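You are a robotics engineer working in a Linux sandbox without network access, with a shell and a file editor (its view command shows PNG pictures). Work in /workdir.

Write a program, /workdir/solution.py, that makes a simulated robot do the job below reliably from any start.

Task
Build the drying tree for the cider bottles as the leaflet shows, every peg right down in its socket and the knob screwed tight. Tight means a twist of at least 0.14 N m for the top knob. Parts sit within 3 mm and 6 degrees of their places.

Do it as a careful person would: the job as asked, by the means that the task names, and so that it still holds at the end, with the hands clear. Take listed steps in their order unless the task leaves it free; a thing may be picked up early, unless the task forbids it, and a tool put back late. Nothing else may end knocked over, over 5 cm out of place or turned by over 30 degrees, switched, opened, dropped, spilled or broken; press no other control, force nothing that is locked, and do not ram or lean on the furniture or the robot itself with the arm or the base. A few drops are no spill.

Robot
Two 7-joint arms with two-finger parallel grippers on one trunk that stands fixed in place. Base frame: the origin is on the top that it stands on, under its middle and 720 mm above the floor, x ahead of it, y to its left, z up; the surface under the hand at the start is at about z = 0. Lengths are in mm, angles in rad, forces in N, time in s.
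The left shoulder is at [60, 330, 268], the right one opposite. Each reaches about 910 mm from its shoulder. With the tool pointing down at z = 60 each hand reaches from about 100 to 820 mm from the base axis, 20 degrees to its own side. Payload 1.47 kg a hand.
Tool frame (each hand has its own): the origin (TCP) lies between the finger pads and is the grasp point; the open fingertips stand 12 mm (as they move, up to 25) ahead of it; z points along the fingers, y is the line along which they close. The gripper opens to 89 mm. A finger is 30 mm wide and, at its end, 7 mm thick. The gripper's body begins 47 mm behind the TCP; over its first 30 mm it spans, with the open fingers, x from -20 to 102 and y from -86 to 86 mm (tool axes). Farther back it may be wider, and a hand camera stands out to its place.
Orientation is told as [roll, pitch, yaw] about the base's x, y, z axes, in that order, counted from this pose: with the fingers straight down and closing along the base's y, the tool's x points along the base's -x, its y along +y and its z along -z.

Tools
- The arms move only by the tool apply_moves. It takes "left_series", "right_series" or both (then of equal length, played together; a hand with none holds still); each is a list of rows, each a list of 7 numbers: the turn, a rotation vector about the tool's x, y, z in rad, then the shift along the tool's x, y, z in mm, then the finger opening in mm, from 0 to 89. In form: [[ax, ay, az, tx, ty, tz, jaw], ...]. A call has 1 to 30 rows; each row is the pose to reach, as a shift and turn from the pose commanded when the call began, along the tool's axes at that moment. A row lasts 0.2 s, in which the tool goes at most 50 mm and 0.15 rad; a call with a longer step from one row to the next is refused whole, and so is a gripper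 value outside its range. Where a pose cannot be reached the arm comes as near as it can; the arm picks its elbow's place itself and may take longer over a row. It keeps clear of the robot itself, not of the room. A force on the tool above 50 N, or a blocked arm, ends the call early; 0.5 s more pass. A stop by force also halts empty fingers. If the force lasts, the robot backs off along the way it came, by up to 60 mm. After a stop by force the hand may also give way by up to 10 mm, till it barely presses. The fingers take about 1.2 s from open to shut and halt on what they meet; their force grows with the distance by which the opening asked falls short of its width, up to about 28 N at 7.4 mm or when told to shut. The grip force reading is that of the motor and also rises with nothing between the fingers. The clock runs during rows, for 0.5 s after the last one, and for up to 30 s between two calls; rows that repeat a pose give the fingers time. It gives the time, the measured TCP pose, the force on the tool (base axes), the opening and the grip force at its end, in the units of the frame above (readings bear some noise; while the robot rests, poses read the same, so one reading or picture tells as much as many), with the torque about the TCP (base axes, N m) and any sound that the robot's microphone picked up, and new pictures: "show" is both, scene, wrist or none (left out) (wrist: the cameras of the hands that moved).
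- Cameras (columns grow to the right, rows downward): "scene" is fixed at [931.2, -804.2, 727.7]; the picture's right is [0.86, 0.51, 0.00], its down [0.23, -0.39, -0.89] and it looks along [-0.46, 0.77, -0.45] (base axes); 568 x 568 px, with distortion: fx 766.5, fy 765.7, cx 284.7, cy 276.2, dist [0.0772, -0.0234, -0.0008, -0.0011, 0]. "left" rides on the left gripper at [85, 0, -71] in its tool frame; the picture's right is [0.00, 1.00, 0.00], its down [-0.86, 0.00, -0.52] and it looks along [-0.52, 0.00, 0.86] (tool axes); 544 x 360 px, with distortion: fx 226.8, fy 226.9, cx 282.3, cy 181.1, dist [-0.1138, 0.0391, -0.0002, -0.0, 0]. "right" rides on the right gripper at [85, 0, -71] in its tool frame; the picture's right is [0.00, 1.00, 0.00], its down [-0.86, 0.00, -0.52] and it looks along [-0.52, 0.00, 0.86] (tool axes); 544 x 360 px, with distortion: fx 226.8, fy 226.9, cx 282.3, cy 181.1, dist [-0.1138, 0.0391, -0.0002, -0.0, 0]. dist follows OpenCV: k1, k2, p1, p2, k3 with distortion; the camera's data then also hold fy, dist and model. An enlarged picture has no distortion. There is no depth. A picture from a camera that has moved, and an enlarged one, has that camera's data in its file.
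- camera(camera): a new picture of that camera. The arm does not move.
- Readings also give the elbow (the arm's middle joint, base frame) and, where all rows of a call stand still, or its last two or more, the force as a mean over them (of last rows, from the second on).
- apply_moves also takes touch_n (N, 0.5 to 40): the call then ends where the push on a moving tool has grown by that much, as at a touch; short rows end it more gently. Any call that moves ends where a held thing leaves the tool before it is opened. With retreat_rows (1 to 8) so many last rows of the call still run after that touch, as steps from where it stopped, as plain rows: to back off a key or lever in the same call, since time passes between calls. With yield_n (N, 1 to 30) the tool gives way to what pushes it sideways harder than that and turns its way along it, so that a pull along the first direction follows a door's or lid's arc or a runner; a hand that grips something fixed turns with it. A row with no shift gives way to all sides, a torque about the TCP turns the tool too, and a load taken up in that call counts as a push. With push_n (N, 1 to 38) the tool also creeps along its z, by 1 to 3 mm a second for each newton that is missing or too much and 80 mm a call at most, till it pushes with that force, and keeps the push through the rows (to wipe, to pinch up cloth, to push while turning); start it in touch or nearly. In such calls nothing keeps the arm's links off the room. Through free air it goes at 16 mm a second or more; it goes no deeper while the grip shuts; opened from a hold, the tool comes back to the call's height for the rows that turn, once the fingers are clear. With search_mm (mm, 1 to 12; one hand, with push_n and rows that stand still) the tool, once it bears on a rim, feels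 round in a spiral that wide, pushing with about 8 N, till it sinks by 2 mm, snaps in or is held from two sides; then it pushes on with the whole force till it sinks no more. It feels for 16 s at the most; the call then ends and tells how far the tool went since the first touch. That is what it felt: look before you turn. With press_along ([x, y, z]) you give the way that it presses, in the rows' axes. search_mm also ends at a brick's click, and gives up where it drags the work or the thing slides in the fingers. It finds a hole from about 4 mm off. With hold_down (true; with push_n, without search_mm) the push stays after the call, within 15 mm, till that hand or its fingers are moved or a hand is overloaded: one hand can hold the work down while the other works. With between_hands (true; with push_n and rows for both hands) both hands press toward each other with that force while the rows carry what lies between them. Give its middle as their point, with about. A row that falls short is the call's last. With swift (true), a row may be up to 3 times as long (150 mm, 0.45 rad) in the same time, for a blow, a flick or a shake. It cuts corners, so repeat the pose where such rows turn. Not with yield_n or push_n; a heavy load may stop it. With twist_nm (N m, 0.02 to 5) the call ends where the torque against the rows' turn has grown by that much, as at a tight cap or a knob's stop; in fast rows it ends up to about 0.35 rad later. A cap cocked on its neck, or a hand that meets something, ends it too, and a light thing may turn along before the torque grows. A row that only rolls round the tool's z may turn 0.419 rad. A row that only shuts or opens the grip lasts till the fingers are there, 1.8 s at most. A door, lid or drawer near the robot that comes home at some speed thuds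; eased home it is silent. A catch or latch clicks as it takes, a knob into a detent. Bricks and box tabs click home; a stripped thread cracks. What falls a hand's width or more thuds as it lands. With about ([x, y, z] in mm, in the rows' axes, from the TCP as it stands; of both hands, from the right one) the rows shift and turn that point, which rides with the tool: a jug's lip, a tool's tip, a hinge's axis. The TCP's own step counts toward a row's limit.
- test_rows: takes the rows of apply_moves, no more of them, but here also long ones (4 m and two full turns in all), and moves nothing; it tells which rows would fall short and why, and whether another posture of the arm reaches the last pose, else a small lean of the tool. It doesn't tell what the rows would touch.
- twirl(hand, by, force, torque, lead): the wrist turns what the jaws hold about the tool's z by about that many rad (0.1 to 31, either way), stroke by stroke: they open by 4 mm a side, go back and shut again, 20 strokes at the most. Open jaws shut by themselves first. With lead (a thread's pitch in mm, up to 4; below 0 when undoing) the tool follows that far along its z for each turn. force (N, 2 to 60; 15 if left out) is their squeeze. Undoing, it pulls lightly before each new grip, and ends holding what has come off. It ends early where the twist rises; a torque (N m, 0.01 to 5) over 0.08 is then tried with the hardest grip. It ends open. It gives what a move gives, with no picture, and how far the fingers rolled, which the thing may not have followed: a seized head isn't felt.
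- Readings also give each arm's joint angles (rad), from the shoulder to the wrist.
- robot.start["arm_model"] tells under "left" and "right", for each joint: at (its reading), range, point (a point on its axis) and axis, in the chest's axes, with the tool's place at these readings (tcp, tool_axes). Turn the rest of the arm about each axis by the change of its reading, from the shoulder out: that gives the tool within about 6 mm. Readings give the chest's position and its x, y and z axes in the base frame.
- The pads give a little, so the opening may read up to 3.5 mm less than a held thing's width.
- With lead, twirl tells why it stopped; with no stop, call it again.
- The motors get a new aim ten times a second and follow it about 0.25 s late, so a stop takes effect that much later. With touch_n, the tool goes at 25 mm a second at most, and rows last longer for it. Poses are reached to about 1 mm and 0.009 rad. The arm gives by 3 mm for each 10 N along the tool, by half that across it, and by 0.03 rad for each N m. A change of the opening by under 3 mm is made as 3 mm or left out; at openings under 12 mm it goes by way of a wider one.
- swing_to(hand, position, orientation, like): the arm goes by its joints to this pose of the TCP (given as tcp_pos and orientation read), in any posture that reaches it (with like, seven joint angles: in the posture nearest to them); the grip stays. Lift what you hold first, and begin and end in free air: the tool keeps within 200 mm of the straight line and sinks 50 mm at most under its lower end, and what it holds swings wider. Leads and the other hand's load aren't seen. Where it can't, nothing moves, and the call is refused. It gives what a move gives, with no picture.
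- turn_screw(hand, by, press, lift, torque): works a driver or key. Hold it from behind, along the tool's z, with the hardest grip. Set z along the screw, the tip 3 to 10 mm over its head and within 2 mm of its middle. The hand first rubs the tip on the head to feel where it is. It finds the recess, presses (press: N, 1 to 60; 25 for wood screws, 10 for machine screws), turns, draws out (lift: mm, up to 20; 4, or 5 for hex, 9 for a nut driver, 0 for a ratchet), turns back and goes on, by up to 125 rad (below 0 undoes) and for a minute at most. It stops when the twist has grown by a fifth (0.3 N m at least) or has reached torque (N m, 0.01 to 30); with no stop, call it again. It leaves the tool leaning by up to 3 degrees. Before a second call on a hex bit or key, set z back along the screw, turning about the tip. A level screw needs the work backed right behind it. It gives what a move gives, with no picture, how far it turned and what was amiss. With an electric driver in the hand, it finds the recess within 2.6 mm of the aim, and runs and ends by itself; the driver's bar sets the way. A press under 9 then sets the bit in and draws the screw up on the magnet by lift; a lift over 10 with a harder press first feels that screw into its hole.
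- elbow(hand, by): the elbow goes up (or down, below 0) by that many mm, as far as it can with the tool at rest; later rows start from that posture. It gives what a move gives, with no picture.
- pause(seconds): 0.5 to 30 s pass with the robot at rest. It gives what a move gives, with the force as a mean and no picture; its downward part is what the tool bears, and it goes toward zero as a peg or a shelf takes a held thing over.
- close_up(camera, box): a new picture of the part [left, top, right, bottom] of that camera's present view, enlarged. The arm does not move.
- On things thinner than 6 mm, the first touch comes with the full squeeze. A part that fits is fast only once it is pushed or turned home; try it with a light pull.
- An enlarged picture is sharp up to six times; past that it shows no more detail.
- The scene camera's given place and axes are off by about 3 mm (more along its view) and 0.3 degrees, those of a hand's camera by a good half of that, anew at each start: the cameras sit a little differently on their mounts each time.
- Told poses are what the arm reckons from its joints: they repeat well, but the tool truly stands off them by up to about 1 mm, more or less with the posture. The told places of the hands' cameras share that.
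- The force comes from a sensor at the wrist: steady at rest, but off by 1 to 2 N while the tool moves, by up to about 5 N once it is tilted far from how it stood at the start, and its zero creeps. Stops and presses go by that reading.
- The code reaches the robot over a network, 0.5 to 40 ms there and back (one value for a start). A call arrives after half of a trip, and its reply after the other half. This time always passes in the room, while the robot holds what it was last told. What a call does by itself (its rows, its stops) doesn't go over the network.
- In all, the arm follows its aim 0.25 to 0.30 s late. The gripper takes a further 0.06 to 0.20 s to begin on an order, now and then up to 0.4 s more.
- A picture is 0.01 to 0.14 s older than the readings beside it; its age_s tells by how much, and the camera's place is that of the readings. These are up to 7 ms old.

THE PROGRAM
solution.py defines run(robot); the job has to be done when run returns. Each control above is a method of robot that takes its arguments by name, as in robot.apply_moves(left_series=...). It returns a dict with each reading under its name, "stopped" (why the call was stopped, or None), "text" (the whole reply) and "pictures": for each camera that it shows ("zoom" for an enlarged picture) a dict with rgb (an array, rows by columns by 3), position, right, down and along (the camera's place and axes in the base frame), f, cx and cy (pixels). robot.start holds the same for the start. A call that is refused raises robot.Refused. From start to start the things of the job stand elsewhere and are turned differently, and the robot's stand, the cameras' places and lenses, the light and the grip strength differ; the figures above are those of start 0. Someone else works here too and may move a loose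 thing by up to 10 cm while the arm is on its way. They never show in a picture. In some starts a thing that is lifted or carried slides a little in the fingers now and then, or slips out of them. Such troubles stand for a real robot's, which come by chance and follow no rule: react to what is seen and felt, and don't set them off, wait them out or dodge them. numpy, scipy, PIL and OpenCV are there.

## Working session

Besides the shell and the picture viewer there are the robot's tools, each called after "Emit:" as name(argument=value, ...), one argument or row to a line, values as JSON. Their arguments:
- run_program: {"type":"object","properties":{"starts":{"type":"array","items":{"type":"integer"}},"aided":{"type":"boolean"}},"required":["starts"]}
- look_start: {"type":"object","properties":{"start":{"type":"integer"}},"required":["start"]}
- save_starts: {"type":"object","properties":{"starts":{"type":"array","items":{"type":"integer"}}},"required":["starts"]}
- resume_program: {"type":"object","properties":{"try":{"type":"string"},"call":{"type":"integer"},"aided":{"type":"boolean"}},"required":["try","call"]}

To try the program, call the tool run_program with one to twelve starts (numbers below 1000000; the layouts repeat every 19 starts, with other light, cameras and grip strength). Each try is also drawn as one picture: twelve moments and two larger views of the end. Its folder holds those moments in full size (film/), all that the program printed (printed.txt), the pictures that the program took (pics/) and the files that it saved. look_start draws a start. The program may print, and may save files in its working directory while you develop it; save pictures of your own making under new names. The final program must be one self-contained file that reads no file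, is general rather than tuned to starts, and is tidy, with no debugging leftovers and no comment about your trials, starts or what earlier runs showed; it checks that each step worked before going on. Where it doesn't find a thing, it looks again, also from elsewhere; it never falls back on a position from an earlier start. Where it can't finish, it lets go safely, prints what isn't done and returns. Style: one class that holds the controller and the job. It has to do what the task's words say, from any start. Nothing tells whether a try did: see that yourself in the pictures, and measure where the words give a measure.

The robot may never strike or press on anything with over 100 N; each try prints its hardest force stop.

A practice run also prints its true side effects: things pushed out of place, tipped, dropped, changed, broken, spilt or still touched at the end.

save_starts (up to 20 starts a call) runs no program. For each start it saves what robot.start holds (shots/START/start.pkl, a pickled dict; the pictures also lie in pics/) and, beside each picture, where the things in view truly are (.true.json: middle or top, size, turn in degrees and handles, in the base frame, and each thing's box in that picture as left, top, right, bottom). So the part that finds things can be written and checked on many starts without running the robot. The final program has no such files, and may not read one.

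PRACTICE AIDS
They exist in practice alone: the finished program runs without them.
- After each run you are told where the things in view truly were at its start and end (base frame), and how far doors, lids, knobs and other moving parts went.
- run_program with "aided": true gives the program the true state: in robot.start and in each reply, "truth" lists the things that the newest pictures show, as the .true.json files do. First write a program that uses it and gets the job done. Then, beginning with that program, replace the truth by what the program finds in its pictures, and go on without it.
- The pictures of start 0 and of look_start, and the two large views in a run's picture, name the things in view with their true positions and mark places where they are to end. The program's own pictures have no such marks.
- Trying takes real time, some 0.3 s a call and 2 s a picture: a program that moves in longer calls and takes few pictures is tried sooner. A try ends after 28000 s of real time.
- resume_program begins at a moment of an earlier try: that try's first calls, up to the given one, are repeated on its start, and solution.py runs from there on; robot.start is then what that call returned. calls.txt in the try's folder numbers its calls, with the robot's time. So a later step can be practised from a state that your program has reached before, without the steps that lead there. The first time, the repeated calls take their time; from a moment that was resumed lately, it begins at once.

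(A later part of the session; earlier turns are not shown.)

```bash
cd /workdir && cat src/a_head.py src/b_shapes.py src/c_class.py src/c_kin.py
```

```text
"""Builds the bottle drying tree: red tier, six pegs, green tier, knob, six more pegs.

Lengths are in mm and angles in rad. A pose is a 4 x 4 matrix in the base frame. Each part has its
origin in the middle of its foot and its z along its axis. Parts are found by their colour and
measured by fitting their edges in enlarged pictures; a held part is lined up with its seat by
measuring both with the same camera.
"""
import cv2
import numpy as np
from scipy.optimize import linear_sum_assignment
from scipy.spatial.transform import Rotation

HANDS = ("left", "right")
X, Y, Z = np.eye(3)
DOWN = np.diag([-1.0, 1.0, -1.0])  # tool axes at orientation [0, 0, 0]
SIXTH = np.pi / 3
NO_WAY = 1e3  # the cost of what can't be reached

# The parts.
HUB_TOP, HEX_H, TIER_H, STUD_H = 50.0, 20.0, 115.0, 10.0
SOCKET_TILT, MOUTH_R, MOUTH_Z, SOCKET_DEPTH = np.radians(35), 45.85, 45.0, 28.0
PEG_L, PEG_END_R = 120.0, 4.25
RACK_TOP = 29.0
RACK_HOLES = [(x, y, 6.0) for x in (-52, 0, 52) for y in (-26, 26)]
THREAD_PITCH = 1.5

# The hand as balls (x, y, z, radius) in the tool frame, without the fingers.
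HAND_BALLS = [(0, y, z, r) for y in (-24, 24) for z, r in ((-72, 29), (-118, 36))] + [
    (92, 0, -82, 24), (58, 0, -108, 14), (-36, 0, -98, 25), (0, 0, -168, 48), (0, 0, -238, 50)]
PALM = 46.3  # from the TCP back to the gripper's body
SELF_MARGIN = 23.0  # what the robot keeps between a hand and its own arm
# The robot's own mast and its clamp as capsules (end, end, radius).
MAST = [((0, 10, 100), (-165, 10, 700), 30), ((-165, 10, 700), (-150, 10, 830), 45),
        ((-110, 5, 105), (45, 5, 105), 28), ((0, 0, 0), (0, 0, 50), 58)]


# ---------------------------------------------------------------------- geometry

def unit(v):
    v = np.asarray(v, float)
    return v / np.maximum(np.linalg.norm(v, axis=-1, keepdims=True), 1e-12)


def turn(rotvec):
    return Rotation.from_rotvec(rotvec).as_matrix()


def frame(at=(0, 0, 0), axes=np.eye(3)):
    pose = np.eye(4)
    pose[:3, :3], pose[:3, 3] = axes, at
    return pose


def upright(at, yaw):
    return frame(at, turn(Z * yaw))


def nudge(move):
    """The pose for a shift and a rotation vector."""
    return frame(move[:3], turn(move[3:]))


def place(pose, points):
    return np.asarray(points, float) @ pose[:3, :3].T + pose[:3, 3]


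def inverse(pose):
    return frame(-pose[:3, :3].T @ pose[:3, 3], pose[:3, :3].T)


def shifted(pose, by):
    """The pose shifted along the base's axes."""
    return frame(pose[:3, 3] + by, pose[:3, :3])


def ahead(pose, mm):
    """The pose shifted along its own z."""
    return pose @ frame(Z * mm)


def rolled(pose, angle):
    """The pose turned about its own z."""
    return pose @ upright((0, 0, 0), angle)


def wrap(angle, period=2 * np.pi):
    return (angle + period / 2) % period - period / 2


def yaw_of(pose):
    return np.arctan2(pose[1, 0], pose[0, 0])


def tilt_of(pose):
    return np.arccos(np.clip(pose[2, 2], -1, 1))


def distance(pose, other):
    return np.linalg.norm(pose[:3, 3] - other[:3, 3])


def lattice(*ranges):
    return np.stack(np.meshgrid(*ranges, indexing="ij"), -1).astype(float)


def gap_to_capsules(points, capsules):
    """Distance of each point from the nearest of the capsules (end, end, radius)."""
    if not capsules:
        return np.full(points.shape[:-1], 1e3)
    a, b, r = (np.array(column, np.float32) for column in zip(*capsules))
    flat, along = points.reshape(-1, 3).astype(np.float32), b - a
    length2 = (along ** 2).sum(1) + 1e-6
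    reach = flat @ along.T - (a * along).sum(1)
    t = np.clip(reach / length2, 0, 1)
    to_a = (flat ** 2).sum(1)[:, None] - 2 * flat @ a.T + (a ** 2).sum(1)
    gaps = np.sqrt(np.maximum(to_a - t * (2 * reach - t * length2), 0)) - r
    return gaps.min(1).reshape(points.shape[:-1])


def hidden(points, eye, cylinders):
    """Which points lie behind one of the cylinders (end, end, radius), as seen from the eye."""
    a, b, r = (np.array(column, float) for column in zip(*cylinders))
    height, axis = np.linalg.norm(b - a, axis=1), unit(b - a)
    ray, start = unit(eye - points), points[:, None] - a
    start_z, ray_z = (start * axis).sum(2), ray @ axis.T + 1e-9
    slope = np.maximum(1 - ray_z ** 2, 1e-9)
    half = (start * ray[:, None]).sum(2) - start_z * ray_z
    root2 = half ** 2 - slope * ((start ** 2).sum(2) - start_z ** 2 - r ** 2)
    root, ends = np.sqrt(np.maximum(root2, 0)), np.sort([-start_z / ray_z, (height - start_z) / ray_z], 0)
    enters = np.maximum(np.maximum((-half - root) / slope, ends[0]), 1.0)
    leaves = np.minimum(np.minimum((root - half) / slope, ends[1]), np.linalg.norm(eye - points, axis=1)[:, None])
    return ((root2 > 0) & (leaves > enters)).any(1)


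def placed(pose, capsules):
    return [(place(pose, a), place(pose, b), r) for a, b, r in capsules]


def socket_seat(k):
    """Pose of a peg that is right down in socket k, in its tier's frame."""
    return ahead(upright((0, 0, 0), k * SIXTH) @ frame((MOUTH_R, 0, MOUTH_Z), turn(Y * SOCKET_TILT)), -SOCKET_DEPTH)


# ---------------------------------------------------------------------- shapes
# A shape has sharp edges (points and their directions), rods whose outlines show, solids that hide
# what lies behind them, a hull of capsules for the arms to avoid, and points inside and outside
# its coloured body. Its yaw repeats after the period.

def ring(radius, z, count, pose=np.eye(4)):
    angle = np.arange(count) * 2 * np.pi / count
    out = np.stack([np.cos(angle), np.sin(angle), 0 * angle], 1)
    return np.stack([place(pose, radius * out + z * Z), np.cross(Z, out) @ pose[:3, :3].T], 1)


def stroke(a, b, count):
    points = a + (np.arange(count)[:, None] + 0.5) / count * (b - a)
    return np.stack([points, np.tile(unit(b - a), (count, 1))], 1)


def loop(corners, count):
    corners = np.array(corners, float)
    return np.vstack([stroke(a, b, count) for a, b in zip(corners, np.roll(corners, -1, 0))])


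def polygon(radius, z, sides, count):
    return loop(ring(radius, z, sides)[:, 0], count)


def hexagon(foot):
    """Edges of the hexagonal spigot that a tier sits on."""
    return [polygon(10.4, foot + HEX_H, 6, 4), polygon(12.7, foot + HEX_H - 3, 6, 4), polygon(12.7, foot, 6, 3)]


def shape(edges, rods=(), solids=(), hull=(), inside=(), outside=(), period=0.0):
    edges = np.vstack(edges)
    return dict(edges=edges, rods=list(rods), solids=list(solids), hull=list(hull), period=period,
                inside=np.array(inside), outside=np.array(outside), size=np.linalg.norm(edges[:, 0, :2], axis=1).max())


def tier_shape(top_edges, top_r, top_h):
    mouths = [ahead(socket_seat(k), SOCKET_DEPTH) for k in range(6)]

    def sockets(start, end, radius):
        return [capsule for mouth in mouths for capsule in placed(mouth, [(Z * start, Z * end, radius)])]

    top = (Z * TIER_H, Z * (TIER_H + top_h - 3), top_r)
    return shape([ring(20, TIER_H, 20), ring(21, TIER_H - 1, 20), ring(21, 0.5, 24), *top_edges]
                 + [ring(r, 0, 16, mouth) for mouth in mouths for r in (9.8, 7.65)],
                 rods=[(Z * 45, Z * 112, 21), *sockets(-22, -1, 9.7)],
                 solids=[(Z, Z * (TIER_H - 1), 20.6), top, *sockets(-45, -0.3, 9.4)],
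                 hull=[(Z * 21, Z * (TIER_H - 10), 22), top, *sockets(-30, -4, 11)],
                 inside=[*ring(14, 20, 4)[:, 0], *ring(14, 65, 4)[:, 0], *ring(14, 105, 4)[:, 0], *ring(30, 30, 6)[:, 0]],
                 outside=ring(80, 30, 16)[:, 0], period=SIXTH)


def box(half_x, half_y, z):
    return [(half_x * i, half_y * j, z) for i, j in ((1, 1), (-1, 1), (-1, -1), (1, -1))]


HUB_EDGES = [ring(21, HUB_TOP, 24), ring(33.9, 8, 32), ring(21, 22, 16)]
HUB_SOLIDS = [(Z, Z * (HUB_TOP - 0.3), 20.6), (Z * HUB_TOP, Z * (HUB_TOP + HEX_H - 3), 10.8)]
RIM = ring(123, 16, 12)[:, 0]
SHAPES = {
    "dish": shape([*HUB_EDGES, ring(110.3, 7.7, 64), ring(119.2, 25.5, 64)], solids=HUB_SOLIDS,
                  hull=[(Z * 10, Z * 50, 22), *((a, b, 13) for a, b in zip(RIM, np.roll(RIM, 1, 0)))],
                  inside=[*ring(60, 24, 8)[:, 0], *ring(110, 24, 24)[:, 0]], outside=ring(135, 24, 24)[:, 0]),
    "hub": shape([*HUB_EDGES, *hexagon(HUB_TOP)], solids=HUB_SOLIDS, period=SIXTH),
    "red": tier_shape(hexagon(TIER_H), 10.8, HEX_H),
    "green": tier_shape([], 4.5, STUD_H + 3),
    "knob": shape([polygon(14, 36, 12, 3), polygon(19, 31, 12, 4), polygon(19, 17, 12, 4), ring(13, 0, 24)],
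                  solids=[(Z * 17.3, Z * 30.7, 18), (Z * 0.3, Z * 35.7, 12.7)], hull=[(Z * 18, Z * 20, 21)],
                  inside=[*ring(12, 30, 8)[:, 0], Z * 30, Z * 15], outside=ring(42, 15, 12)[:, 0], period=SIXTH / 2),
    "rack": shape([loop(box(75, 48, RACK_TOP), 24), loop(box(75, 48, 0), 12)]
                  + [ring(7.3, RACK_TOP, 12, frame((x, y, 0))) for x, y, _ in RACK_HOLES],
                  solids=[((-74, y, 15), (74, y, 15), 14.5) for y in (-33, -11, 11, 33)],
                  hull=[((-64, y, 15), (64, y, 15), 17) for y in (-33, 0, 33)],
                  inside=lattice((-68, -26, 26, 68), (-41, 0, 41), (RACK_TOP,)).reshape(-1, 3),
                  outside=loop(box(95, 68, 15), 6)[:, 0], period=np.pi),
    "peg": shape([ring(6, 2.2, 24), ring(6, PEG_L - 2.2, 24), ring(PEG_END_R, 0, 12), ring(PEG_END_R, PEG_L, 12)],
                 rods=[(Z * 4, Z * 60, 6), (Z * 60, Z * (PEG_L - 4), 6)],
                 solids=[(Z * 2.3, Z * (PEG_L - 2.3), 5.8)], hull=[(Z * 5, Z * (PEG_L - 5), 6)]),
}
# Colours against the table's, as logarithms: red over green, blue over green, lightness and its spread.
COLOURS = {"dish": (-0.32, 0.36, -0.4, 1.2), "red": (1.28, -0.08, -1.0, 1.2), "green": (-0.72, -0.45, -1.2, 1.2),
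           "rack": (0.14, -0.28, 0.1, 0.5)}


def kind_of(name):
    return name.split()[0]


def shape_of(name):
    return SHAPES[kind_of(name)]


def outline(form, pose, eye, solids):
    """The edge points of a shape that can be seen from the eye, and their directions."""
    local_eye, edges = place(inverse(pose), eye), [form["edges"]]
    for a, b, radius in form["rods"]:
        axis = unit(b - a)
        toward = local_eye - a - axis * ((local_eye - a) @ axis)
        near = min(radius / np.linalg.norm(toward), 0.99)
        for side in (-1, 1):
            out = radius * (near * unit(toward) + side * np.sqrt(1 - near ** 2) * np.cross(axis, unit(toward)))
            edges.append(stroke(a + out, b + out, int(np.linalg.norm(b - a) / 6) + 1))
    edges = np.vstack(edges)
    points, directions = place(pose, edges[:, 0]), edges[:, 1] @ pose[:3, :3].T
    seen = ~hidden(points, eye, solids + placed(pose, form["solids"]))
    return points[seen], directions[seen]


# ---------------------------------------------------------------------- pictures

def seen_from(view, pose):
    return dict(view, pose=pose, eye=pose[:3, 3])


def project(view, points):
    """Pixels of the points; those that lie outside the lens's field get pixels far off the picture."""
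    local = (points - view["eye"]) @ view["pose"][:3, :3]
    flat = local[..., :2] / np.maximum(local[..., 2:], 1e-3)
    r2 = np.minimum((flat ** 2).sum(-1, keepdims=True), 4.0)
    return np.clip(flat * (1 + view["dist"][0] * r2 + view["dist"][1] * r2 ** 2) * view["f"] + view["c"], -1e4, 1e4)


def in_picture(view, pixels, margin=3):
    return ((pixels > margin) & (pixels < np.array(view["image"].shape[1::-1]) - 1 - margin)).all(-1)


def sample(image, pixels, border=cv2.BORDER_CONSTANT):
    return cv2.remap(image, pixels.astype(np.float32), None, cv2.INTER_LINEAR, borderMode=border)


def pixel_normals(view, points, directions):
    pixels = project(view, points)
    along = unit(project(view, points + 0.1 * directions) - pixels)
    return pixels, along[:, ::-1] * (-1, 1)


def colour_match(view, kind, ground):
    """How well each pixel matches the colour of a kind of part, from 0 to 1."""
    tone = np.log(view["image"] + 0.05)
    pixels = project(view, ground[::4, ::4])
    tone = tone - np.median(sample(tone, pixels)[in_picture(view, pixels)], 0)
    red, blue, light = tone[..., 0] - tone[..., 1], tone[..., 2] - tone[..., 1], tone.mean(2)
    if kind == "knob":
        return np.clip(-2.5 * light - 0.8, 0, 1) * np.clip(2.5 - 7 * np.hypot(red, blue - 0.08), 0, 1)
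    its_red, its_blue, its_light, spread = COLOURS[kind]
    along, across = np.array([red * its_red + blue * its_blue, red * its_blue - blue * its_red]) / (
        its_red ** 2 + its_blue ** 2)
    return np.clip(2.5 * along - 3.5 * abs(across) - 0.5, 0, 1) * np.exp(-((light - its_light) / spread) ** 4)


def likely_places(view, kind, height, reach=1000.0, step=5.0):
    """Poses, best first, at which the picture has a patch of a part's colour and size."""
    form, ground = SHAPES[kind], lattice(np.arange(-100, reach, step), np.arange(-reach, reach, step), (0,))[:, :, 0]
    match = colour_match(view, kind, ground).astype(np.float32)
    points = np.vstack([form["inside"], form["outside"]])
    weights = np.r_[np.full(len(form["inside"]), 1 / len(form["inside"])),
                    np.full(len(form["outside"]), -1 / len(form["outside"]))]
    layers = {z: sample(match, project(view, ground + (z + height) * Z)) for z in set(points[:, 2])}
    yaws = np.arange(0, np.pi, np.pi / 18) if form["period"] > SIXTH else [0.0]
    scores = np.array([cv2.blur(sum(
        weight * np.roll(layers[z], (-round(x / step), -round(y / step)), (0, 1))
        for weight, (x, y, _), z in zip(weights, points @ turn(Z * yaw).T, points[:, 2])), (3, 3)) for yaw in yaws])
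    found = []
    while scores.max() > 0.42 and len(found) < 3:
        k, i, j = np.unravel_index(scores.argmax(), scores.shape)
        found.append(upright(ground[i, j] + height * Z, yaws[k]))
        scores[:, np.linalg.norm(ground - ground[i, j], axis=2) < 40 + form["size"]] = 0
    return found


def edge_maps(view, slack):
    """For eight directions: how strong an edge lies within slack pixels of each pixel."""
    tone = np.sqrt(view["image"] + 0.01)
    dx, dy = cv2.Sobel(tone, -1, 1, 0) / 8, cv2.Sobel(tone, -1, 0, 1) / 8
    xx, xy, yy = (dx * dx).sum(2), (dx * dy).sum(2), (dy * dy).sum(2)
    across = [np.sqrt(np.maximum(xx * c * c + 2 * xy * c * s + yy * s * s, 0)).astype(np.float32)
              for c, s in ring(1, 0, 16)[:8, 0, :2]]
    near = cv2.getStructuringElement(cv2.MORPH_ELLIPSE, (2 * int(slack) + 1,) * 2)
    edges = [np.maximum(across[k] - 1.5 * across[k - 4], 0) for k in range(8)]
    return np.array([cv2.GaussianBlur(cv2.dilate(e / (e + 0.012), near), (0, 0), 0.5 + slack / 2) for e in edges])


def best_pose(view, form, poses, shifts, solids, step):
    """Of the poses, each with all the shifts, the one whose outline lies on the strongest edges."""
    maps = edge_maps(view, 0.5 * step * pixels_per_mm(view, poses[0]))
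    best, best_score = poses[0], 0.0
    for pose in poses:
        points, directions = outline(form, pose, view["eye"], solids)
        pixels, normals = pixel_normals(view, points, directions)
        bins = np.round(np.arctan2(normals[:, 1], normals[:, 0]) * 8 / np.pi).astype(int) % 8
< truncated lines 334-367 >
...s)
    shown = in_picture(view, pixels)
    points, pixels, normals = points[shown], pixels[shown], normals[shown]
    offsets = np.nan_to_num(edge_offsets(view, pixels, normals, reach), nan=1e3) if shown.any() else np.zeros(0)
    ways = [way for anchor in anchors for way in (
        *anchor[:3, :3].T, *(np.cross(axis, points - anchor[:3, 3]) for axis in anchor[:3, :3].T))]
    jacobian = np.array([((project(view, points + 1e-3 * way) - pixels) * normals).sum(1) / 1e-3 for way in ways])
    return offsets, (1 + (3 * offsets / reach) ** 2) ** -2, jacobian


def refined(move, spread, offsets, weights, jacobian):
    """One step of least squares for a move that is expected to be about as small as the spread."""
    stiffness, weighted = np.array(spread, float) ** -2, jacobian * weights
    return move + np.linalg.solve(weighted @ jacobian.T + np.diag(stiffness), weighted @ offsets - stiffness * move)


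def share_on_edges(offsets):
    return (abs(offsets) < 1.2).sum() / max(len(offsets) + 5, 40)


def fit(view, form, pose, anchor, spread, solids, step):
    """Moves a pose about the anchor till its outline lies on the edges. Also returns the share of it that does."""
    move, first = np.zeros(6), max(3.0, 1.5 * step * pixels_per_mm(view, pose))
    for reach in [*np.geomspace(first, 2.5, 6), 2.5, 2.5]:
        moved = anchor @ nudge(move) @ inverse(anchor) @ pose
        equations = edge_equations(view, form, moved, [anchor], solids, reach)
        move = refined(move, spread, *equations)
    return moved, share_on_edges(equations[0])


def fit_mount(views, form, pose):
    """The error of a camera's told pose, from views of one standing part, and the worst view's share on edges."""
    move, spread = np.zeros(12), (2, 2, 2, 0.004, 0.004, 0.004, 9, 9, 0.4, 0.002, 0.002, 1e-4)
    for reach in [*np.geomspace(12, 2.5, 6), 2.5, 2.5]:
        mount, moved = inverse(nudge(move[:6])), pose @ nudge(move[6:])
        offsets, weights, jacobians = zip(*(
            edge_equations(seen_from(view, view["pose"] @ mount), form, moved, [view["pose"], pose], solids, reach)
            for view, solids in views))
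        move = refined(move, spread, np.hstack(offsets), np.hstack(weights) / 4, np.hstack(jacobians))
    return mount, min(map(share_on_edges, offsets))

# ---------------------------------------------------------------------- grips

PEGS = [f"peg {i}" for i in range(12)]
ROLLS = np.arange(12) * np.pi / 6
TILTS = (0.0, -0.3, 0.3, -0.6, 0.6, -0.8)  # between the tool and a part's axis, for when a straight grip is out of reach
# For each kind of part: the TCP's height on it, its width there and the opening to come with.
GRIPS = {"red": (100, 42, 89), "green": (100, 42, 89), "knob": (38, 36.7, 70), "peg": (105, 12, 36)}
# What each part goes on, and its pose there.
SEATS = {"red": ("dish", upright(Z * HUB_TOP, SIXTH / 2)), "green": ("red", upright(Z * TIER_H, SIXTH / 2)),
         "knob": ("green", frame(Z * TIER_H))}
# How far above its seat a part first meets what it goes on.
ENTRY = {"red": HEX_H, "green": HEX_H, "knob": STUD_H, "peg": SOCKET_DEPTH}
# Where a hand looks when something is missing.
SURVEY = [("right", (250, -100, 0)), ("left", (550, 250, 0)), ("left", (300, 100, 0)), ("left", (300, 600, 0)),
          ("right", (500, -200, 0)), ("left", (750, 450, 0)), ("right", (650, 0, 0)), ("right", (250, -450, 0))]


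def grip_on(name, tilt, roll=0.0):
    """Pose of the tool that grips a part, in the part's frame. The knob is taken by its flats."""
    return upright(Z * GRIPS[kind_of(name)][0], roll + np.pi / 12 * (name == "knob")) @ frame(axes=turn(Y * tilt) @ DOWN)


def grip_tilt(grip):
    """The tilt of a tool pose against the z of the frame that it is given in."""
    return np.arctan2(grip[2, 0], -grip[2, 2])


def palm_on_peg(tilt):
    """Pose of the tool whose palm lies on a peg's top, in the peg's frame."""
    return ahead(frame(Z * (PEG_L + PEG_END_R * abs(np.tan(tilt))), turn(Y * tilt) @ DOWN), PALM)


class BottleTree:
    """The controller and the job. A step that fails raises RuntimeError and is then tried afresh."""

    def __init__(self, robot):
        self.robot, self.state = robot, dict(robot.start)
        self.jaw = dict.fromkeys(HANDS, 89.0)
        self.arms = {hand: self.read_arm(hand) for hand in HANDS}
        self.mount = {camera: np.eye(4) for camera in (*HANDS, "scene")}  # errors of the cameras' told poses
        self.lens = {hand: (self.view(hand, robot.start["pictures"][hand]), self.pose(hand)) for hand in HANDS}
        self.missing = ["dish", "red", "green", "knob", "rack 0", "rack 1"]
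        # Each part's holder (the table, a hand or another part) and its pose on that holder.
        self.parts = {name: ("table", frame(Z * -5000)) for name in self.missing}
        self.parts.update({peg: (f"rack {i // 6}", frame(RACK_HOLES[i % 6])) for i, peg in enumerate(PEGS)})
        self.ground = {}  # where each part was last seen on the table
        self.at_work = None
        self.way_out = None  # the free pose from which the hand at work went in
        self.dice = np.random.default_rng(0)

    # ------------------------------------------------------------------ where things are

    def where(self, name):
        if name == "table":
            return np.eye(4)
        if name in HANDS:
            return self.pose(name)
        holder, local = self.parts[name]
        return self.where(holder) @ local

    def note(self, name, pose, holder=None):
        holder = holder or self.parts[name][0]
        self.parts[name] = holder, inverse(self.where(holder)) @ pose

    def lowest(self, name):
        """The part at the bottom of the stack that this one is in."""
        holder = self.parts[name][0]
        return self.lowest(holder) if holder in self.parts else name

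    def on(self, holder):
        return [name for name in self.parts if self.parts[name][0] == holder]

    def capsules(self, which, skip):
        """The hulls or the solids of all parts but those to skip."""
        return [capsule for name in self.parts if name not in skip
                for capsule in placed(self.where(name), shape_of(name)[which])]

    def clear_ground(self):
        """Strips of table, from the dish to the other parts, on which nothing unknown stands."""
        if "dish" not in self.ground:
            return []
        dish = self.ground["dish"][:3, 3] * (1, 1, 0)
        return [(dish, dish, 130)] + [
            (dish, point * (1, 1, 0), 60) for name, pose in self.ground.items()
            for point in place(pose, RACK_HOLES if kind_of(name) == "rack" else [(0, 0, 0)])]

    # ------------------------------------------------------------------ arm model

    def read_arm(self, hand):
        """Joint axes and a hull of balls for one arm, in the base frame at its first readings."""
        model = self.robot.start["arm_model"][hand]
        chest = frame(self.state["chest position"], np.array(self.state["chest axes"]).T)
        point, axis = place(chest, model["point"]), unit(np.array(model["axis"]) @ chest[:3, :3].T)
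        tool = chest @ frame(model["tcp"], Rotation.from_matrix(np.transpose(model["tool_axes"])).as_matrix())
        shoulder, elbow, wrist, side = point[0], point[3], point[5], np.sign(axis[0, 2])
        bend, bulge = wrist + axis[4] * ((elbow - wrist) @ axis[4]), shoulder + 60 * side * axis[1]
        chains = [(0, shoulder * (1, 1, 0), shoulder, 50, 6),
                  (2, bulge, bulge + 0.3 * (point[2] - shoulder), 52, 2),
                  (3, (shoulder + point[2]) / 2, point[2], 54, 3),
                  (3, elbow - 55 * axis[3], elbow + 55 * axis[3], 52, 3),
                  (4, bend, (bend + 3 * wrist) / 4, 50, 5),
                  (5, wrist - 30 * axis[5], wrist + 30 * axis[5], 50, 2)]
        balls = [(link, p, r) for link, a, b, r, n in chains for p in np.linspace(a, b, n)]
        return dict(at=np.array(model["at"]), limits=np.array(model["range"]), point=point, axis=axis,
                    tool=tool, side=side, link=np.array([b[0] for b in balls]),
                    centre=np.array([b[1] for b in balls]), radius=np.array([b[2] for b in balls], float))

    def links(self, hand, joints):
        """For n postures: how each link has moved from the model's posture, n x 8 x 4 x 4."""
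        arm = self.arms[hand]
        angles = np.atleast_2d(joints) - arm["at"]
        moved = np.tile(np.eye(4), (len(angles), 8, 1, 1))
        for i in range(7):
            step = np.tile(np.eye(4), (len(angles), 1, 1))
            step[:, :3, :3] = turn(angles[:, i, None] * arm["axis"][i])
            step[:, :3, 3] = arm["point"][i] - step[:, :3, :3] @ arm["point"][i]
            moved[:, i + 1] = moved[:, i] @ step
        return moved

    def tool_at(self, hand, joints):
        return self.links(hand, joints)[:, 7] @ self.arms[hand]["tool"]

    def solve(self, hand, poses, joints, rounds=25):
        """Postures near the given ones that reach the poses, and which of them do."""
        arm, joints = self.arms[hand], np.array(joints, float)
        for _ in range(rounds):
            moved = self.links(hand, joints)
            tool = moved[:, 7] @ arm["tool"]
            spin = Rotation.from_matrix(poses[:, :3, :3] @ tool[:, :3, :3].transpose(0, 2, 1)).as_rotvec()
            miss = np.hstack([(poses[:, :3, 3] - tool[:, :3, 3]) / 300, spin])
            axis = np.einsum("nkij,kj->nki", moved[:, :7, :3, :3], arm["axis"])
            point = np.einsum("nkij,kj->nki", moved[:, :7, :3, :3], arm["point"]) + moved[:, :7, :3, 3]
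            jacobian = np.concatenate([np.cross(axis, tool[:, None, :3, 3] - point) / 300, axis], 2)
            inner = jacobian.transpose(0, 2, 1) @ jacobian + 2e-3 * np.eye(6)
            step = (jacobian @ np.linalg.solve(inner, miss[..., None]))[..., 0]
            joints += step / np.maximum(1, np.abs(step).max(1, keepdims=True) / 0.5)
            joints[:, :6] = np.clip(joints[:, :6], *arm["limits"][:6].T)
        return joints, np.linalg.norm(miss, axis=1) < 3e-3

    def hull(self, hand, joints, loaded=True):
        """Centres (n x m x 3) and radii of the balls round the arm, the hand, its fingers and its load."""
        arm, jaw, moved = self.arms[hand], self.jaw[hand], self.links(hand, joints)
        load = [capsule for name in self.on(hand) if loaded
                for capsule in placed(self.parts[name][1], shape_of(name)["hull"])]
        if self.on(hand):
            jaw = self.state[hand + "_grip_width"]
        carried = np.array(HAND_BALLS + [ball for side in (-1, 1) for ball in (
            (0, side * (46 + 0.3 * jaw), -35 - 0.3 * jaw, 15), (0, side * (16 + jaw / 2), -22, 18),
            (-8, side * (6 + jaw / 2), 14 - jaw / 8, 12), (8, side * (6 + jaw / 2), 14 - jaw / 8, 12))] + [
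            (*p, r + 2) for a, b, r in load for p in np.linspace(a, b, int(np.linalg.norm(b - a) / 22) + 2)], float)
        moved = moved[:, np.r_[arm["link"], np.full(len(carried), 7)]]
        centre = np.vstack([arm["centre"], place(arm["tool"], carried[:, :3])])
        return (np.einsum("nkij,kj->nki", moved[..., :3, :3], centre) + moved[..., :3, 3],
                np.r_[arm["radius"], carried[:, 3]])

    def balls(self, hand, joints=None):
        """The hull of an arm as capsules."""
        centres, radii = self.hull(hand, self.joints(hand) if joints is None else joints)
        return [(p, p, r) for centre in centres for p, r in zip(centre, radii)]

    def clearance(self, hand, joints, working=None, alone=False):
        """Least room round the arm in each posture.

        The part it is working on doesn't count, and the fingers then need less room. Alone, only the
        other arm's column counts.
        """
        centre, radius = self.hull(hand, joints, not working)
        link = self.arms[hand]["link"]
        column, elbow, fingers = (link == 0).sum(), np.argmax(link == 4) - 3, len(link) + len(HAND_BALLS)
        other = self.balls(HANDS[hand == "left"])
        apart = gap_to_capsules(centre[:, column:], MAST + other[:column if alone else None]) - radius[column:]
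        folded = np.linalg.norm(centre[:, len(link):, None] - centre[:, None, :elbow], axis=3)
        folded -= radius[:elbow] + SELF_MARGIN
        outer = centre[:, elbow:]
        room = np.minimum(gap_to_capsules(outer, self.capsules("hull", [working, *self.on(hand)])),
                          self.room_over_table(outer)) - radius[elbow:]
        if working:
            room[:, fingers - elbow:] *= 3
        return np.minimum(np.minimum(apart.min(1), room.min(1)), (folded.min(2) - radius[len(link):]).min(1))

    def room_over_table(self, points):
        """Room above the table. Away from the parts, where the leaflet may lean, it counts as filled."""
        height, aside = points[..., 2], gap_to_capsules(points * (1, 1, 0), self.clear_ground())
        return np.minimum(height, np.maximum(height - 280, 0.5 * height - 0.87 * aside + 25))

    def strain(self, hand, joints):
        """Cost of postures: near a limit, with a straight wrist or elbow, or with the elbow swung out."""
        arm = self.arms[hand]
        spare = np.minimum(joints - arm["limits"][:, 0], arm["limits"][:, 1] - joints)
        cost = (np.maximum(0, 0.6 - spare) ** 2).sum(1) * 12 + NO_WAY * (spare.min(1) < 0.1)
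        cost += 12 * np.maximum(0, 0.6 - joints[:, 5]) ** 2 + 12 * np.maximum(0, 0.8 - joints[:, 3]) ** 2
        return cost + 0.4 * joints[:, 2] ** 2 + 0.3 * joints[:, 4] ** 2 + 0.05 * joints[:, 6] ** 2

    def postures(self, hand, courses, working=None, alone=False):
        """For each course (a few poses passed in turn): its best postures and their cost."""
        arm, courses = self.arms[hand], np.array(courses)
        swivels = (-0.9, -0.4, 0, 0.4, 0.9)
        poses = np.repeat(courses, len(swivels), 0)
        wrist = poses[:, 0, :3, 3] - 240 * poses[:, 0, :3, 2] - arm["point"][0]
        bearing, swivel = np.arctan2(wrist[:, 1], wrist[:, 0]), np.tile(swivels, len(courses))
        joints = np.tile([0, 0, 0, 1.7, 0, 1.3, 0], (len(poses), 1))
        joints[:, 0], joints[:, 2] = arm["side"] * (bearing + swivel), -arm["side"] * swivel
        joints[:, 6] = wrap(arm["side"] * (bearing - np.arctan2(poses[:, 0, 1, 0], poses[:, 0, 0, 0])))
        cost, passed = np.zeros(len(poses)), []
        for i in range(poses.shape[1]):
            joints, reached = self.solve(hand, poses[:, i], joints, 10 if i else 20)
            if i == 0:
                joints[:, 6] = wrap(joints[:, 6])
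            room = self.clearance(hand, joints, working if i else None, alone)
            cost = np.maximum(cost, self.strain(hand, joints) + (np.maximum(0, 40 - room) / 16) ** 2
                              + NO_WAY * (~reached | (room < 4)))
            passed.append(joints)
        best = np.arange(len(courses)) * len(swivels) + cost.reshape(-1, len(swivels)).argmin(1)
        return np.stack(passed, 1)[best], cost[best]
```

```bash
cd /workdir && sed -n 185,232p src/b_shapes.py; cat src/d_move.py src/e_see.py
```

```text
    """Of the poses, each with all the shifts, the one whose outline lies on the strongest edges."""
    maps = edge_maps(view, 0.5 * step * pixels_per_mm(view, poses[0]))
    best, best_score = poses[0], 0.0
    for pose in poses:
        points, directions = outline(form, pose, view["eye"], solids)
        pixels, normals = pixel_normals(view, points, directions)
        bins = np.round(np.arctan2(normals[:, 1], normals[:, 0]) * 8 / np.pi).astype(int) % 8
        pixels = project(view, points + shifts[:, None])
        column, row = np.moveaxis(np.round(np.clip(pixels, 0, np.array(maps.shape[:0:-1]) - 1)).astype(int), 2, 0)
        scores = (maps[bins, row, column] * in_picture(view, pixels)).sum(1) / (len(points) + 10)
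        if scores.max() > best_score:
            best, best_score = shifted(pose, shifts[scores.argmax()]), scores.max()
    return best


def pixels_per_mm(view, pose):
    return view["f"][0] / np.linalg.norm(place(pose, Z * 40) - view["eye"])


def edge_offsets(view, pixels, normals, reach):
    """How far along its normal each pixel is from the nearest clear edge, or NaN."""
    offsets = np.arange(-reach - 1, reach + 1.1, 0.5)
    across = pixels[:, None] + normals[:, None] * offsets[:, None]
    profile = sum(sample(view["image"], across + aside * normals[:, None, ::-1] * (1, -1), cv2.BORDER_REPLICATE)
                  for aside in (-1.5, 0, 1.5)) / 3
    slope = np.linalg.norm(profile[:, 2:] - profile[:, :-2], axis=2)
    before, here, after = slope[:, :-2], slope[:, 1:-1], slope[:, 2:]
    clear = (here >= before) & (here > after) & (here > 0.024 * np.sqrt(profile[:, 2:-2].mean(2) + 0.01))
    worth = clear * np.sqrt(here) * np.exp(-(offsets[2:-2] / reach) ** 2)
    peak = offsets[2:-2] + 0.25 * (before - after) / np.minimum(before - 2 * here + after, -1e-9)
    return np.where(worth.max(1) > 0, peak[np.arange(len(pixels)), worth.argmax(1)], np.nan)


def edge_equations(view, form, pose, anchors, solids, reach):
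    """Compares an outline with the picture's edges.

    Returns how far each point is from an edge, its weight, and how it moves for a shift and a turn
    about the axes of each anchor.
    """
    points, directions = outline(form, pose, view["eye"], solids)
    pixels, normals = pixel_normals(view, points, directions)
    shown = in_picture(view, pixels)
    points, pixels, normals = points[shown], pixels[shown], normals[shown]
    offsets = np.nan_to_num(edge_offsets(view, pixels, normals, reach), nan=1e3) if shown.any() else np.zeros(0)
    ways = [way for anchor in anchors for way in (
        *anchor[:3, :3].T, *(np.cross(axis, points - anchor[:3, 3]) for axis in anchor[:3, :3].T))]
    jacobian = np.array([((project(view, points + 1e-3 * way) - pixels) * normals).sum(1) / 1e-3 for way in ways])
    return offsets, (1 + (3 * offsets / reach) ** 2) ** -2, jacobian

    # ------------------------------------------------------------------ moving

    def call(self, control, **arguments):
        reply = getattr(self.robot, control)(**arguments)
        self.state.update(reply)
        return reply

    def pose(self, hand):
        axes = Rotation.from_euler("xyz", self.state[hand + "_orientation"]).as_matrix() @ DOWN
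        return frame(self.state[hand + "_tcp_pos"], axes)

    def joints(self, hand):
        return np.array(self.state[hand + "_joint angles"])

    def line(self, hand, goal, pace=30.0, settle=1, **options):
        """Goes straight to the goal at pace mm a row. Returns why it stopped early, or None."""
        step = inverse(self.pose(hand)) @ goal
        shift, spin = step[:3, 3], Rotation.from_matrix(step[:3, :3]).as_rotvec()
        count = int(np.clip(np.ceil(max(np.linalg.norm(shift) / pace, np.linalg.norm(spin) / 0.12)), 1, 30 - settle))
        shares = [*np.arange(1, count + 1) / count] + [1.0] * settle
        rows = [[*(share * spin).tolist(), *(share * shift).tolist(), float(self.jaw[hand])] for share in shares]
        stopped = self.call("apply_moves", **{hand + "_series": rows}, **options)["stopped"]
        self.check_load(hand)
        return stopped

    def move(self, hand, goal, **options):
        """A straight move that has to get there."""
        stopped = self.line(hand, goal, **options)
        if stopped or distance(self.pose(hand), goal) > 8:
            raise RuntimeError(f"the {hand} hand did not get through ({stopped or 'out of reach'})")

    def set_jaw(self, hand, opening):
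        """Opens or shuts the fingers and returns their opening."""
        self.jaw[hand] = opening
        self.call("apply_moves", **{hand + "_series": [[0.0] * 6 + [float(opening)]] * 2})
        return self.state[hand + "_grip_width"]

    def route(self, hand, goal):
        """Postures that lead to the goal posture with room all along the way, or None."""
        start, limits = self.joints(hand), self.arms[hand]["limits"]
        ends = self.clearance(hand, np.array([start, goal]))
        shares = np.linspace(0, 1, 13)[:, None]

        def flaws(routes):
            legs = routes[:, :-1, None] * (1 - shares) + routes[:, 1:, None] * shares
            ways = legs.reshape(len(routes), -1, 7)
            room = self.clearance(hand, ways.reshape(-1, 7)).reshape(ways.shape[:2])
            gone = np.cumsum(np.linalg.norm(np.diff(ways, axis=1, prepend=ways[:, :1]), axis=2), 1)
            wanted = np.minimum(35, np.minimum(ends[0] - 4 + 25 * gone, ends[1] - 4 + 25 * (gone[:, -1:] - gone)))
            return np.maximum(0, wanted - room).max(1) + 0.5 * gone[:, -1], (wanted - room).max(1)

        routes, best_cost = np.linspace(start, goal, 4)[None], np.inf
        for attempt in range(10):
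            cost, lack = flaws(routes)
            if cost.min() < best_cost:
                best, best_cost, best_lack = routes[cost.argmin()], cost.min(), lack[cost.argmin()]
            if best_lack <= 0:
                return best[1:] if attempt else best[-1:]
            routes = np.repeat(best[None], 24, 0)
            spread = self.dice.uniform(0.1, 1, (24, 1, 1)) * (0.4, 0.4, 0.2, 0.4, 0.3, 0.4, 0.5)
            routes[:, 1:3] += spread * (self.dice.normal(size=(24, 1, 7)) + 0.6 * self.dice.normal(size=(24, 2, 7)))
            routes[:, 1:3] = np.clip(routes[:, 1:3], limits[:, 0] + 0.15, limits[:, 1] - 0.15)
        return best[1:] if best_lack < 12 else None

    def swing(self, hand, goal, joints, splits=3):
        """Goes by the joints to a posture; a way that the robot finds too curved is taken in halves."""
        angles = Rotation.from_matrix(goal[:3, :3] @ DOWN).as_euler("xyz")
        try:
            stopped = self.call("swing_to", hand=hand, position=goal[:3, 3].tolist(), orientation=angles.tolist(),
                                like=joints.tolist())["stopped"]
        except self.robot.Refused as refusal:
            if not splits:
                raise RuntimeError(f"the {hand} arm can't swing there ({refusal})") from refusal
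            half = (self.joints(hand) + joints) / 2
            self.swing(hand, self.tool_at(hand, half)[0], half, splits - 1)
            self.swing(hand, goal, joints, splits - 1)
        else:
            self.check_load(hand)
            if stopped:
                raise RuntimeError(f"the {hand} arm was stopped ({stopped})")

    def travel(self, hand, courses, joints, cost):
        """Takes the hand through free air to the start of the cheapest course it finds a way to."""
        cost = cost + 0.1 * np.linalg.norm(joints[:, 0] - self.joints(hand), axis=1)
        for i in np.argsort(cost)[:4]:
            route = self.route(hand, joints[i, 0]) if cost[i] < NO_WAY else None
            if route is not None:
                for via in route[:-1]:
                    self.swing(hand, self.tool_at(hand, via)[0], via)
                self.swing(hand, courses[i][0], route[-1])
                return i
        raise RuntimeError(f"the {hand} arm finds no free way")

    def make_way(self, hand, others):
        """Parks an arm high on its own side, with its shoulder turned clear of the other arm's balls."""
        arm, swivels = self.arms[hand], np.array([0, -1, 1, -2, 2, 2.6, -2.6])
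        bearing = -arm["side"] * np.pi / 4
        at = arm["point"][0] * (1, 1, 0) + turn(Z * bearing) @ (340, 0, 420)
        courses = np.tile(frame(at, turn(Z * (bearing + np.pi)) @ DOWN), (len(swivels), 1, 1, 1))
        joints = np.tile([0, -0.3, 0, 1.9, 0, 1.6, 0], (len(swivels), 1))
        joints[:, 0], joints[:, 2] = arm["side"] * bearing + swivels, -swivels
        joints, reached = self.solve(hand, courses[:, 0], joints)
        centre, radius = self.hull(hand, np.vstack([joints, self.joints(hand)]))
        room = np.minimum((gap_to_capsules(centre, others) - radius).min(1), 45)
        if self.at_work == hand or room[-1] < room.max() - 5:
            cost = 2 * abs(swivels) - room[:-1] + 2 * NO_WAY * (~reached | (self.clearance(hand, joints) < 20))
            self.travel(hand, courses, joints[:, None], cost)

    def approach(self, hand, courses, working=None, extra=0.0):
        """Takes the hand to the start of the best of the courses and returns which that is."""
        joints, cost = self.postures(hand, courses, working, alone=True)
        if cost.min() < NO_WAY:
            self.way_out = None
            self.make_way(HANDS[hand == "left"], self.balls(hand, joints[(cost + extra).argmin()]))
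            self.at_work = hand
            joints, cost = self.postures(hand, courses, working)
        chosen = self.travel(hand, courses, joints, cost + extra)
        self.way_out = courses[chosen][0]
        return chosen

    # ------------------------------------------------------------------ seeing

    def view(self, camera, picture):
        axes = Rotation.from_matrix([picture["right"], picture["down"], picture["along"]]).as_matrix().T
        view = dict(camera=camera, f=np.array([picture["f"], picture.get("fy", picture["f"])]),
                    c=np.array([picture["cx"], picture["cy"]]), dist=picture.get("dist", (0, 0)),
                    image=cv2.GaussianBlur(picture["rgb"].astype(np.float32) / 255, (0, 0), 0.7))
        return seen_from(view, frame(picture["position"], axes) @ self.mount[camera])

    def wide(self, camera):
        return self.view(camera, self.call("camera", camera=camera)["pictures"][camera])

    def zoom(self, hand, names, margin=15.0, form=None):
        """An enlarged picture of the parts, with a margin round them."""
        lens, tool = self.lens[hand]
        points = np.vstack([place(self.where(name), (form or shape_of(name))["edges"][:, 0]) for name in names])
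        points = (points[:, None] + margin * np.vstack([np.eye(3), -np.eye(3)])).reshape(-1, 3)
        size = np.array(lens["image"].shape[1::-1])
        pixels = np.clip(project(lens, place(tool @ inverse(self.pose(hand)), points)), 0, size)
        half = np.maximum(np.ptp(pixels, axis=0) / 2, size / 10)
        middle = np.clip((pixels.min(0) + pixels.max(0)) / 2, half, size - half)
        corners = np.clip([middle - half, middle + half], 0, size).astype(int)
        return self.view(hand, self.call("close_up", camera=hand, box=corners.ravel().tolist())["pictures"]["zoom"])

    def screens(self, view, name):
        """The solids that may hide a part in a view: the other parts, the fingers and the other arm."""
        solids = self.capsules("solids", [name])
        for hand in HANDS:
            if hand != view["camera"]:
                solids += [(p - 0.8 * r * Z, p + 0.8 * r * Z, r) for p, _, r in self.balls(hand)]
                continue
            half = self.state[hand + "_grip_width"] / 2
            tip = 25 - 13 * (half / 44.5) ** 2
            solids += placed(self.pose(hand), [rod for side in (-1, 1) for rod in (
                *(((x, side * (half + 5), tip - 40), (x, side * (half + 5), tip + 1), 6.5) for x in (-10, 0, 10)),
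                *(((x, side * (half + 12), tip - 60), (x, side * (half + 10), tip - 6), 7) for x in (-9, 9)),
                ((0, side * (half + 22), tip - 32), (0, side * 45, -65), 19))])
        return solids

    def standing(self, name):
        """A part's pose, set upright at the height of what it stands on."""
        pose = self.where(name)
        height = {"dish": HUB_TOP, "red": HUB_TOP + TIER_H, "green": HUB_TOP + 2 * TIER_H}.get(self.parts[name][0], 0)
        return upright((*pose[:2, 3], height), yaw_of(pose))

    def measure(self, view, name, span=14.0, form=None, rise=1.5):
        """Looks for a standing part within span of where it is thought to be and notes its pose."""
        form, pose, solids = form or shape_of(name), self.standing(name), self.screens(view, name)
        step = max(1.5, span / 8)
        steps, play = np.arange(-span, span + 0.1, step), form["period"] / 2 if form["period"] <= SIXTH else span / 90
        turns = np.linspace(-play, play, 2 * int(np.ceil(play * form["size"] / step / 1.5)) + 1)
        found = best_pose(view, form, [rolled(pose, angle) for angle in turns],
                          lattice(steps, steps, (0,)).reshape(-1, 3), solids, step)
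        sway = 0.003 if self.parts[name][0] == "table" else 0.008
        found, share = fit(view, form, found, found, (5, 5, rise, sway, sway, 0.1), solids, step)
        if share < 0.5:
            return False
        self.note(name, rolled(found, wrap(yaw_of(found) - yaw_of(pose), form["period"] or np.pi)
                               + yaw_of(pose) - yaw_of(found)))
        if self.parts[name][0] == "table":
            self.ground[name] = found
        return True

    def measure_lean(self, view, peg):
        """Notes how a peg leans in its rack."""
        rack, local = self.parts[peg]
        pose, solids = self.where(rack) @ frame(np.round(local[:3, 3] / 26) * 26 * (1, 1, 0) + 6 * Z), self.screens(view, peg)
        pivot = ahead(pose, 12)
        leans = lattice(*[np.linspace(-0.1, 0.1, 9)] * 2, (0,)).reshape(-1, 3)
        for poses in ([pose], [pivot @ frame(axes=turn(lean)) @ frame(Z * -12) for lean in leans]):
            found = best_pose(view, SHAPES["peg"], poses, np.zeros((1, 3)), solids, 2.0)
            found, share = fit(view, SHAPES["peg"], found, pivot, (0.5, 0.5, 0.3, 0.02, 0.02, 1e-3), solids, 2.0)
            if share > 0.45:
                self.note(peg, found)
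                return
        self.note(peg, pose)

    def measure_load(self, view, hand):
        """Notes how the held part sits in the fingers: it may have slid and turned between the pads."""
        name, = self.on(hand)
        form, pose, tool, solids = shape_of(name), self.where(name), self.pose(hand), self.screens(view, name)
        spread = (1.5, 1, 5, 0.01, 0.05, 0.02)
        found, share = fit(view, form, pose, tool, spread, solids, 2.0)
        poses = [tool @ frame(axes=turn(Y * angle)) @ self.parts[name][1] for angle in np.arange(-0.3, 0.31, 0.025)]
        shifts = lattice((-6, -4, -2, 0, 2, 4, 6), (0,), np.arange(-16, 17, 2)).reshape(-1, 3) @ tool[:3, :3].T
        slid, its_share = fit(view, form, best_pose(view, form, poses, shifts, solids, 2.0), tool, spread, solids, 2.0)
        if its_share > share + 0.08:
            found, share = slid, its_share
        if share > 0.35:
            self.note(name, found)
        return share > 0.35

    def spot(self, hand):
        """Looks for the missing parts in all that a hand's camera sees."""
        view = self.wide(hand)
        for name in list(self.missing):
            last = self.where(name)
            for pose in self.candidates(view, name):
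                period = shape_of(name)["period"]
                self.note(name, rolled(pose, yaw_of(last) - yaw_of(pose) + wrap(yaw_of(pose) - yaw_of(last), np.pi)
                                       * (period > SIXTH)))
                if self.measure(self.zoom(hand, [name], 25), name, 24):
                    self.missing.remove(name)
                    break
            else:
                self.note(name, last)

    def candidates(self, view, name):
        """Where a view suggests a missing part is, leaving out the other parts' places and the robot."""
        taken = [self.where(other) for other in self.on("table") if other not in self.missing]
        robot = [solid for solid in self.screens(view, name) if solid[0][2] > 150] + MAST
        return [pose for pose in likely_places(view, kind_of(name), 0.0)
                if all(distance(pose, other) > 60 for other in taken)
                and not hidden(place(pose, [Z * 25]), view["eye"], robot)[0]]

    def hover(self, hand, point, height):
        """Brings a hand's camera over a point, or to its side where that is out of reach."""
        offsets = [(side, roll) for side in (0, -130, 130, -260, 260) for roll in ROLLS]
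        courses = [[frame(point, turn(Z * roll) @ DOWN) @ frame((-50, side, -height))] for side, roll in offsets]
        self.approach(hand, courses, extra=np.array([abs(side) / 60 for side, _ in offsets]))

    def find(self, hands=HANDS):
        """Looks for the missing parts: from where the hands are, where the scene camera suggests, and all over."""
        for hand in hands:
            if self.missing:
                self.spot(hand)
        if not self.missing:
            return
        scene = self.wide("scene")
        hints = [self.ground[name][:3, 3] for name in self.missing if name in self.ground]
        hints += [pose[:3, 3] for name in self.missing for pose in self.candidates(scene, name)[:1]]
        for hand, point in [("left" if point[1] > 0 else "right", point) for point in hints] + SURVEY:
            try:
                self.hover(hand, point, 390)
            except RuntimeError:
                continue
            self.spot(hand)
            if not self.missing:
                return
        raise RuntimeError("not found: " + ", ".join(self.missing))

    def sight(self, hand, name):
        """Measures a part, or the rack that it stands in, from where the hand is. Says whether it was there."""
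        holder = self.parts[name][0]
        if kind_of(holder) != "rack":
            return self.measure(self.zoom(hand, [name]), name)
        view = self.zoom(hand, [name, holder], 8)
        if not self.measure(view, holder):
            return False
        self.measure_lean(view, name)
        return True

    def inspect(self, hand, name):
        """Measures a part from above, searching for it if it has been moved."""
        for _ in range(3):
            lowest = self.lowest(name)
            if lowest in self.missing:
                self.find([hand])
            height = max([place(self.where(other), Z * 130)[2] for other in self.parts if self.lowest(other) == lowest])
            self.hover(hand, self.where(name)[:3, 3] * (1, 1, 0), height + (150 if self.on(hand) else 100))
            if self.sight(hand, name) and (name != "dish" or self.read_hub(hand)):
                return
            self.missing.append(lowest)
        raise RuntimeError(f"can't make out the {name}")

    def read_hub(self, hand):
        """Measures how the dish's spigot is turned."""
        dish = self.where("dish")
        if not self.measure(self.zoom(hand, ["dish"], 8, SHAPES["hub"]), "dish", 4.5, SHAPES["hub"]):
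            return False
        self.note("dish", rolled(dish, yaw_of(self.where("dish")) - yaw_of(dish)))
        return True

    def calibrate(self, hand):
        """Finds the error of a hand camera's told pose from views of the dish at several heights and rolls."""
        stops = ((240, 0), (240, 2.1), (135, 3.2), (135, 1.6), (135, 0))
        courses = [[frame(self.where("dish")[:3, 3] + up * Z, turn(Z * (roll + by)) @ DOWN) for up, by in stops]
                   for roll in ROLLS]
        views = []
        for pose in courses[self.approach(hand, courses)]:
            self.move(hand, pose)
            view = self.zoom(hand, ["dish"], 8)
            if not self.measure(view, "dish"):
                self.lose("dish")
            views.append((view, self.screens(view, "dish")))
        mount, share = fit_mount(views, SHAPES["dish"], self.standing("dish"))
        if share < 0.5:
            raise RuntimeError(f"the {hand} camera's views of the dish disagree")
        self.mount[hand] = self.mount[hand] @ mount
```

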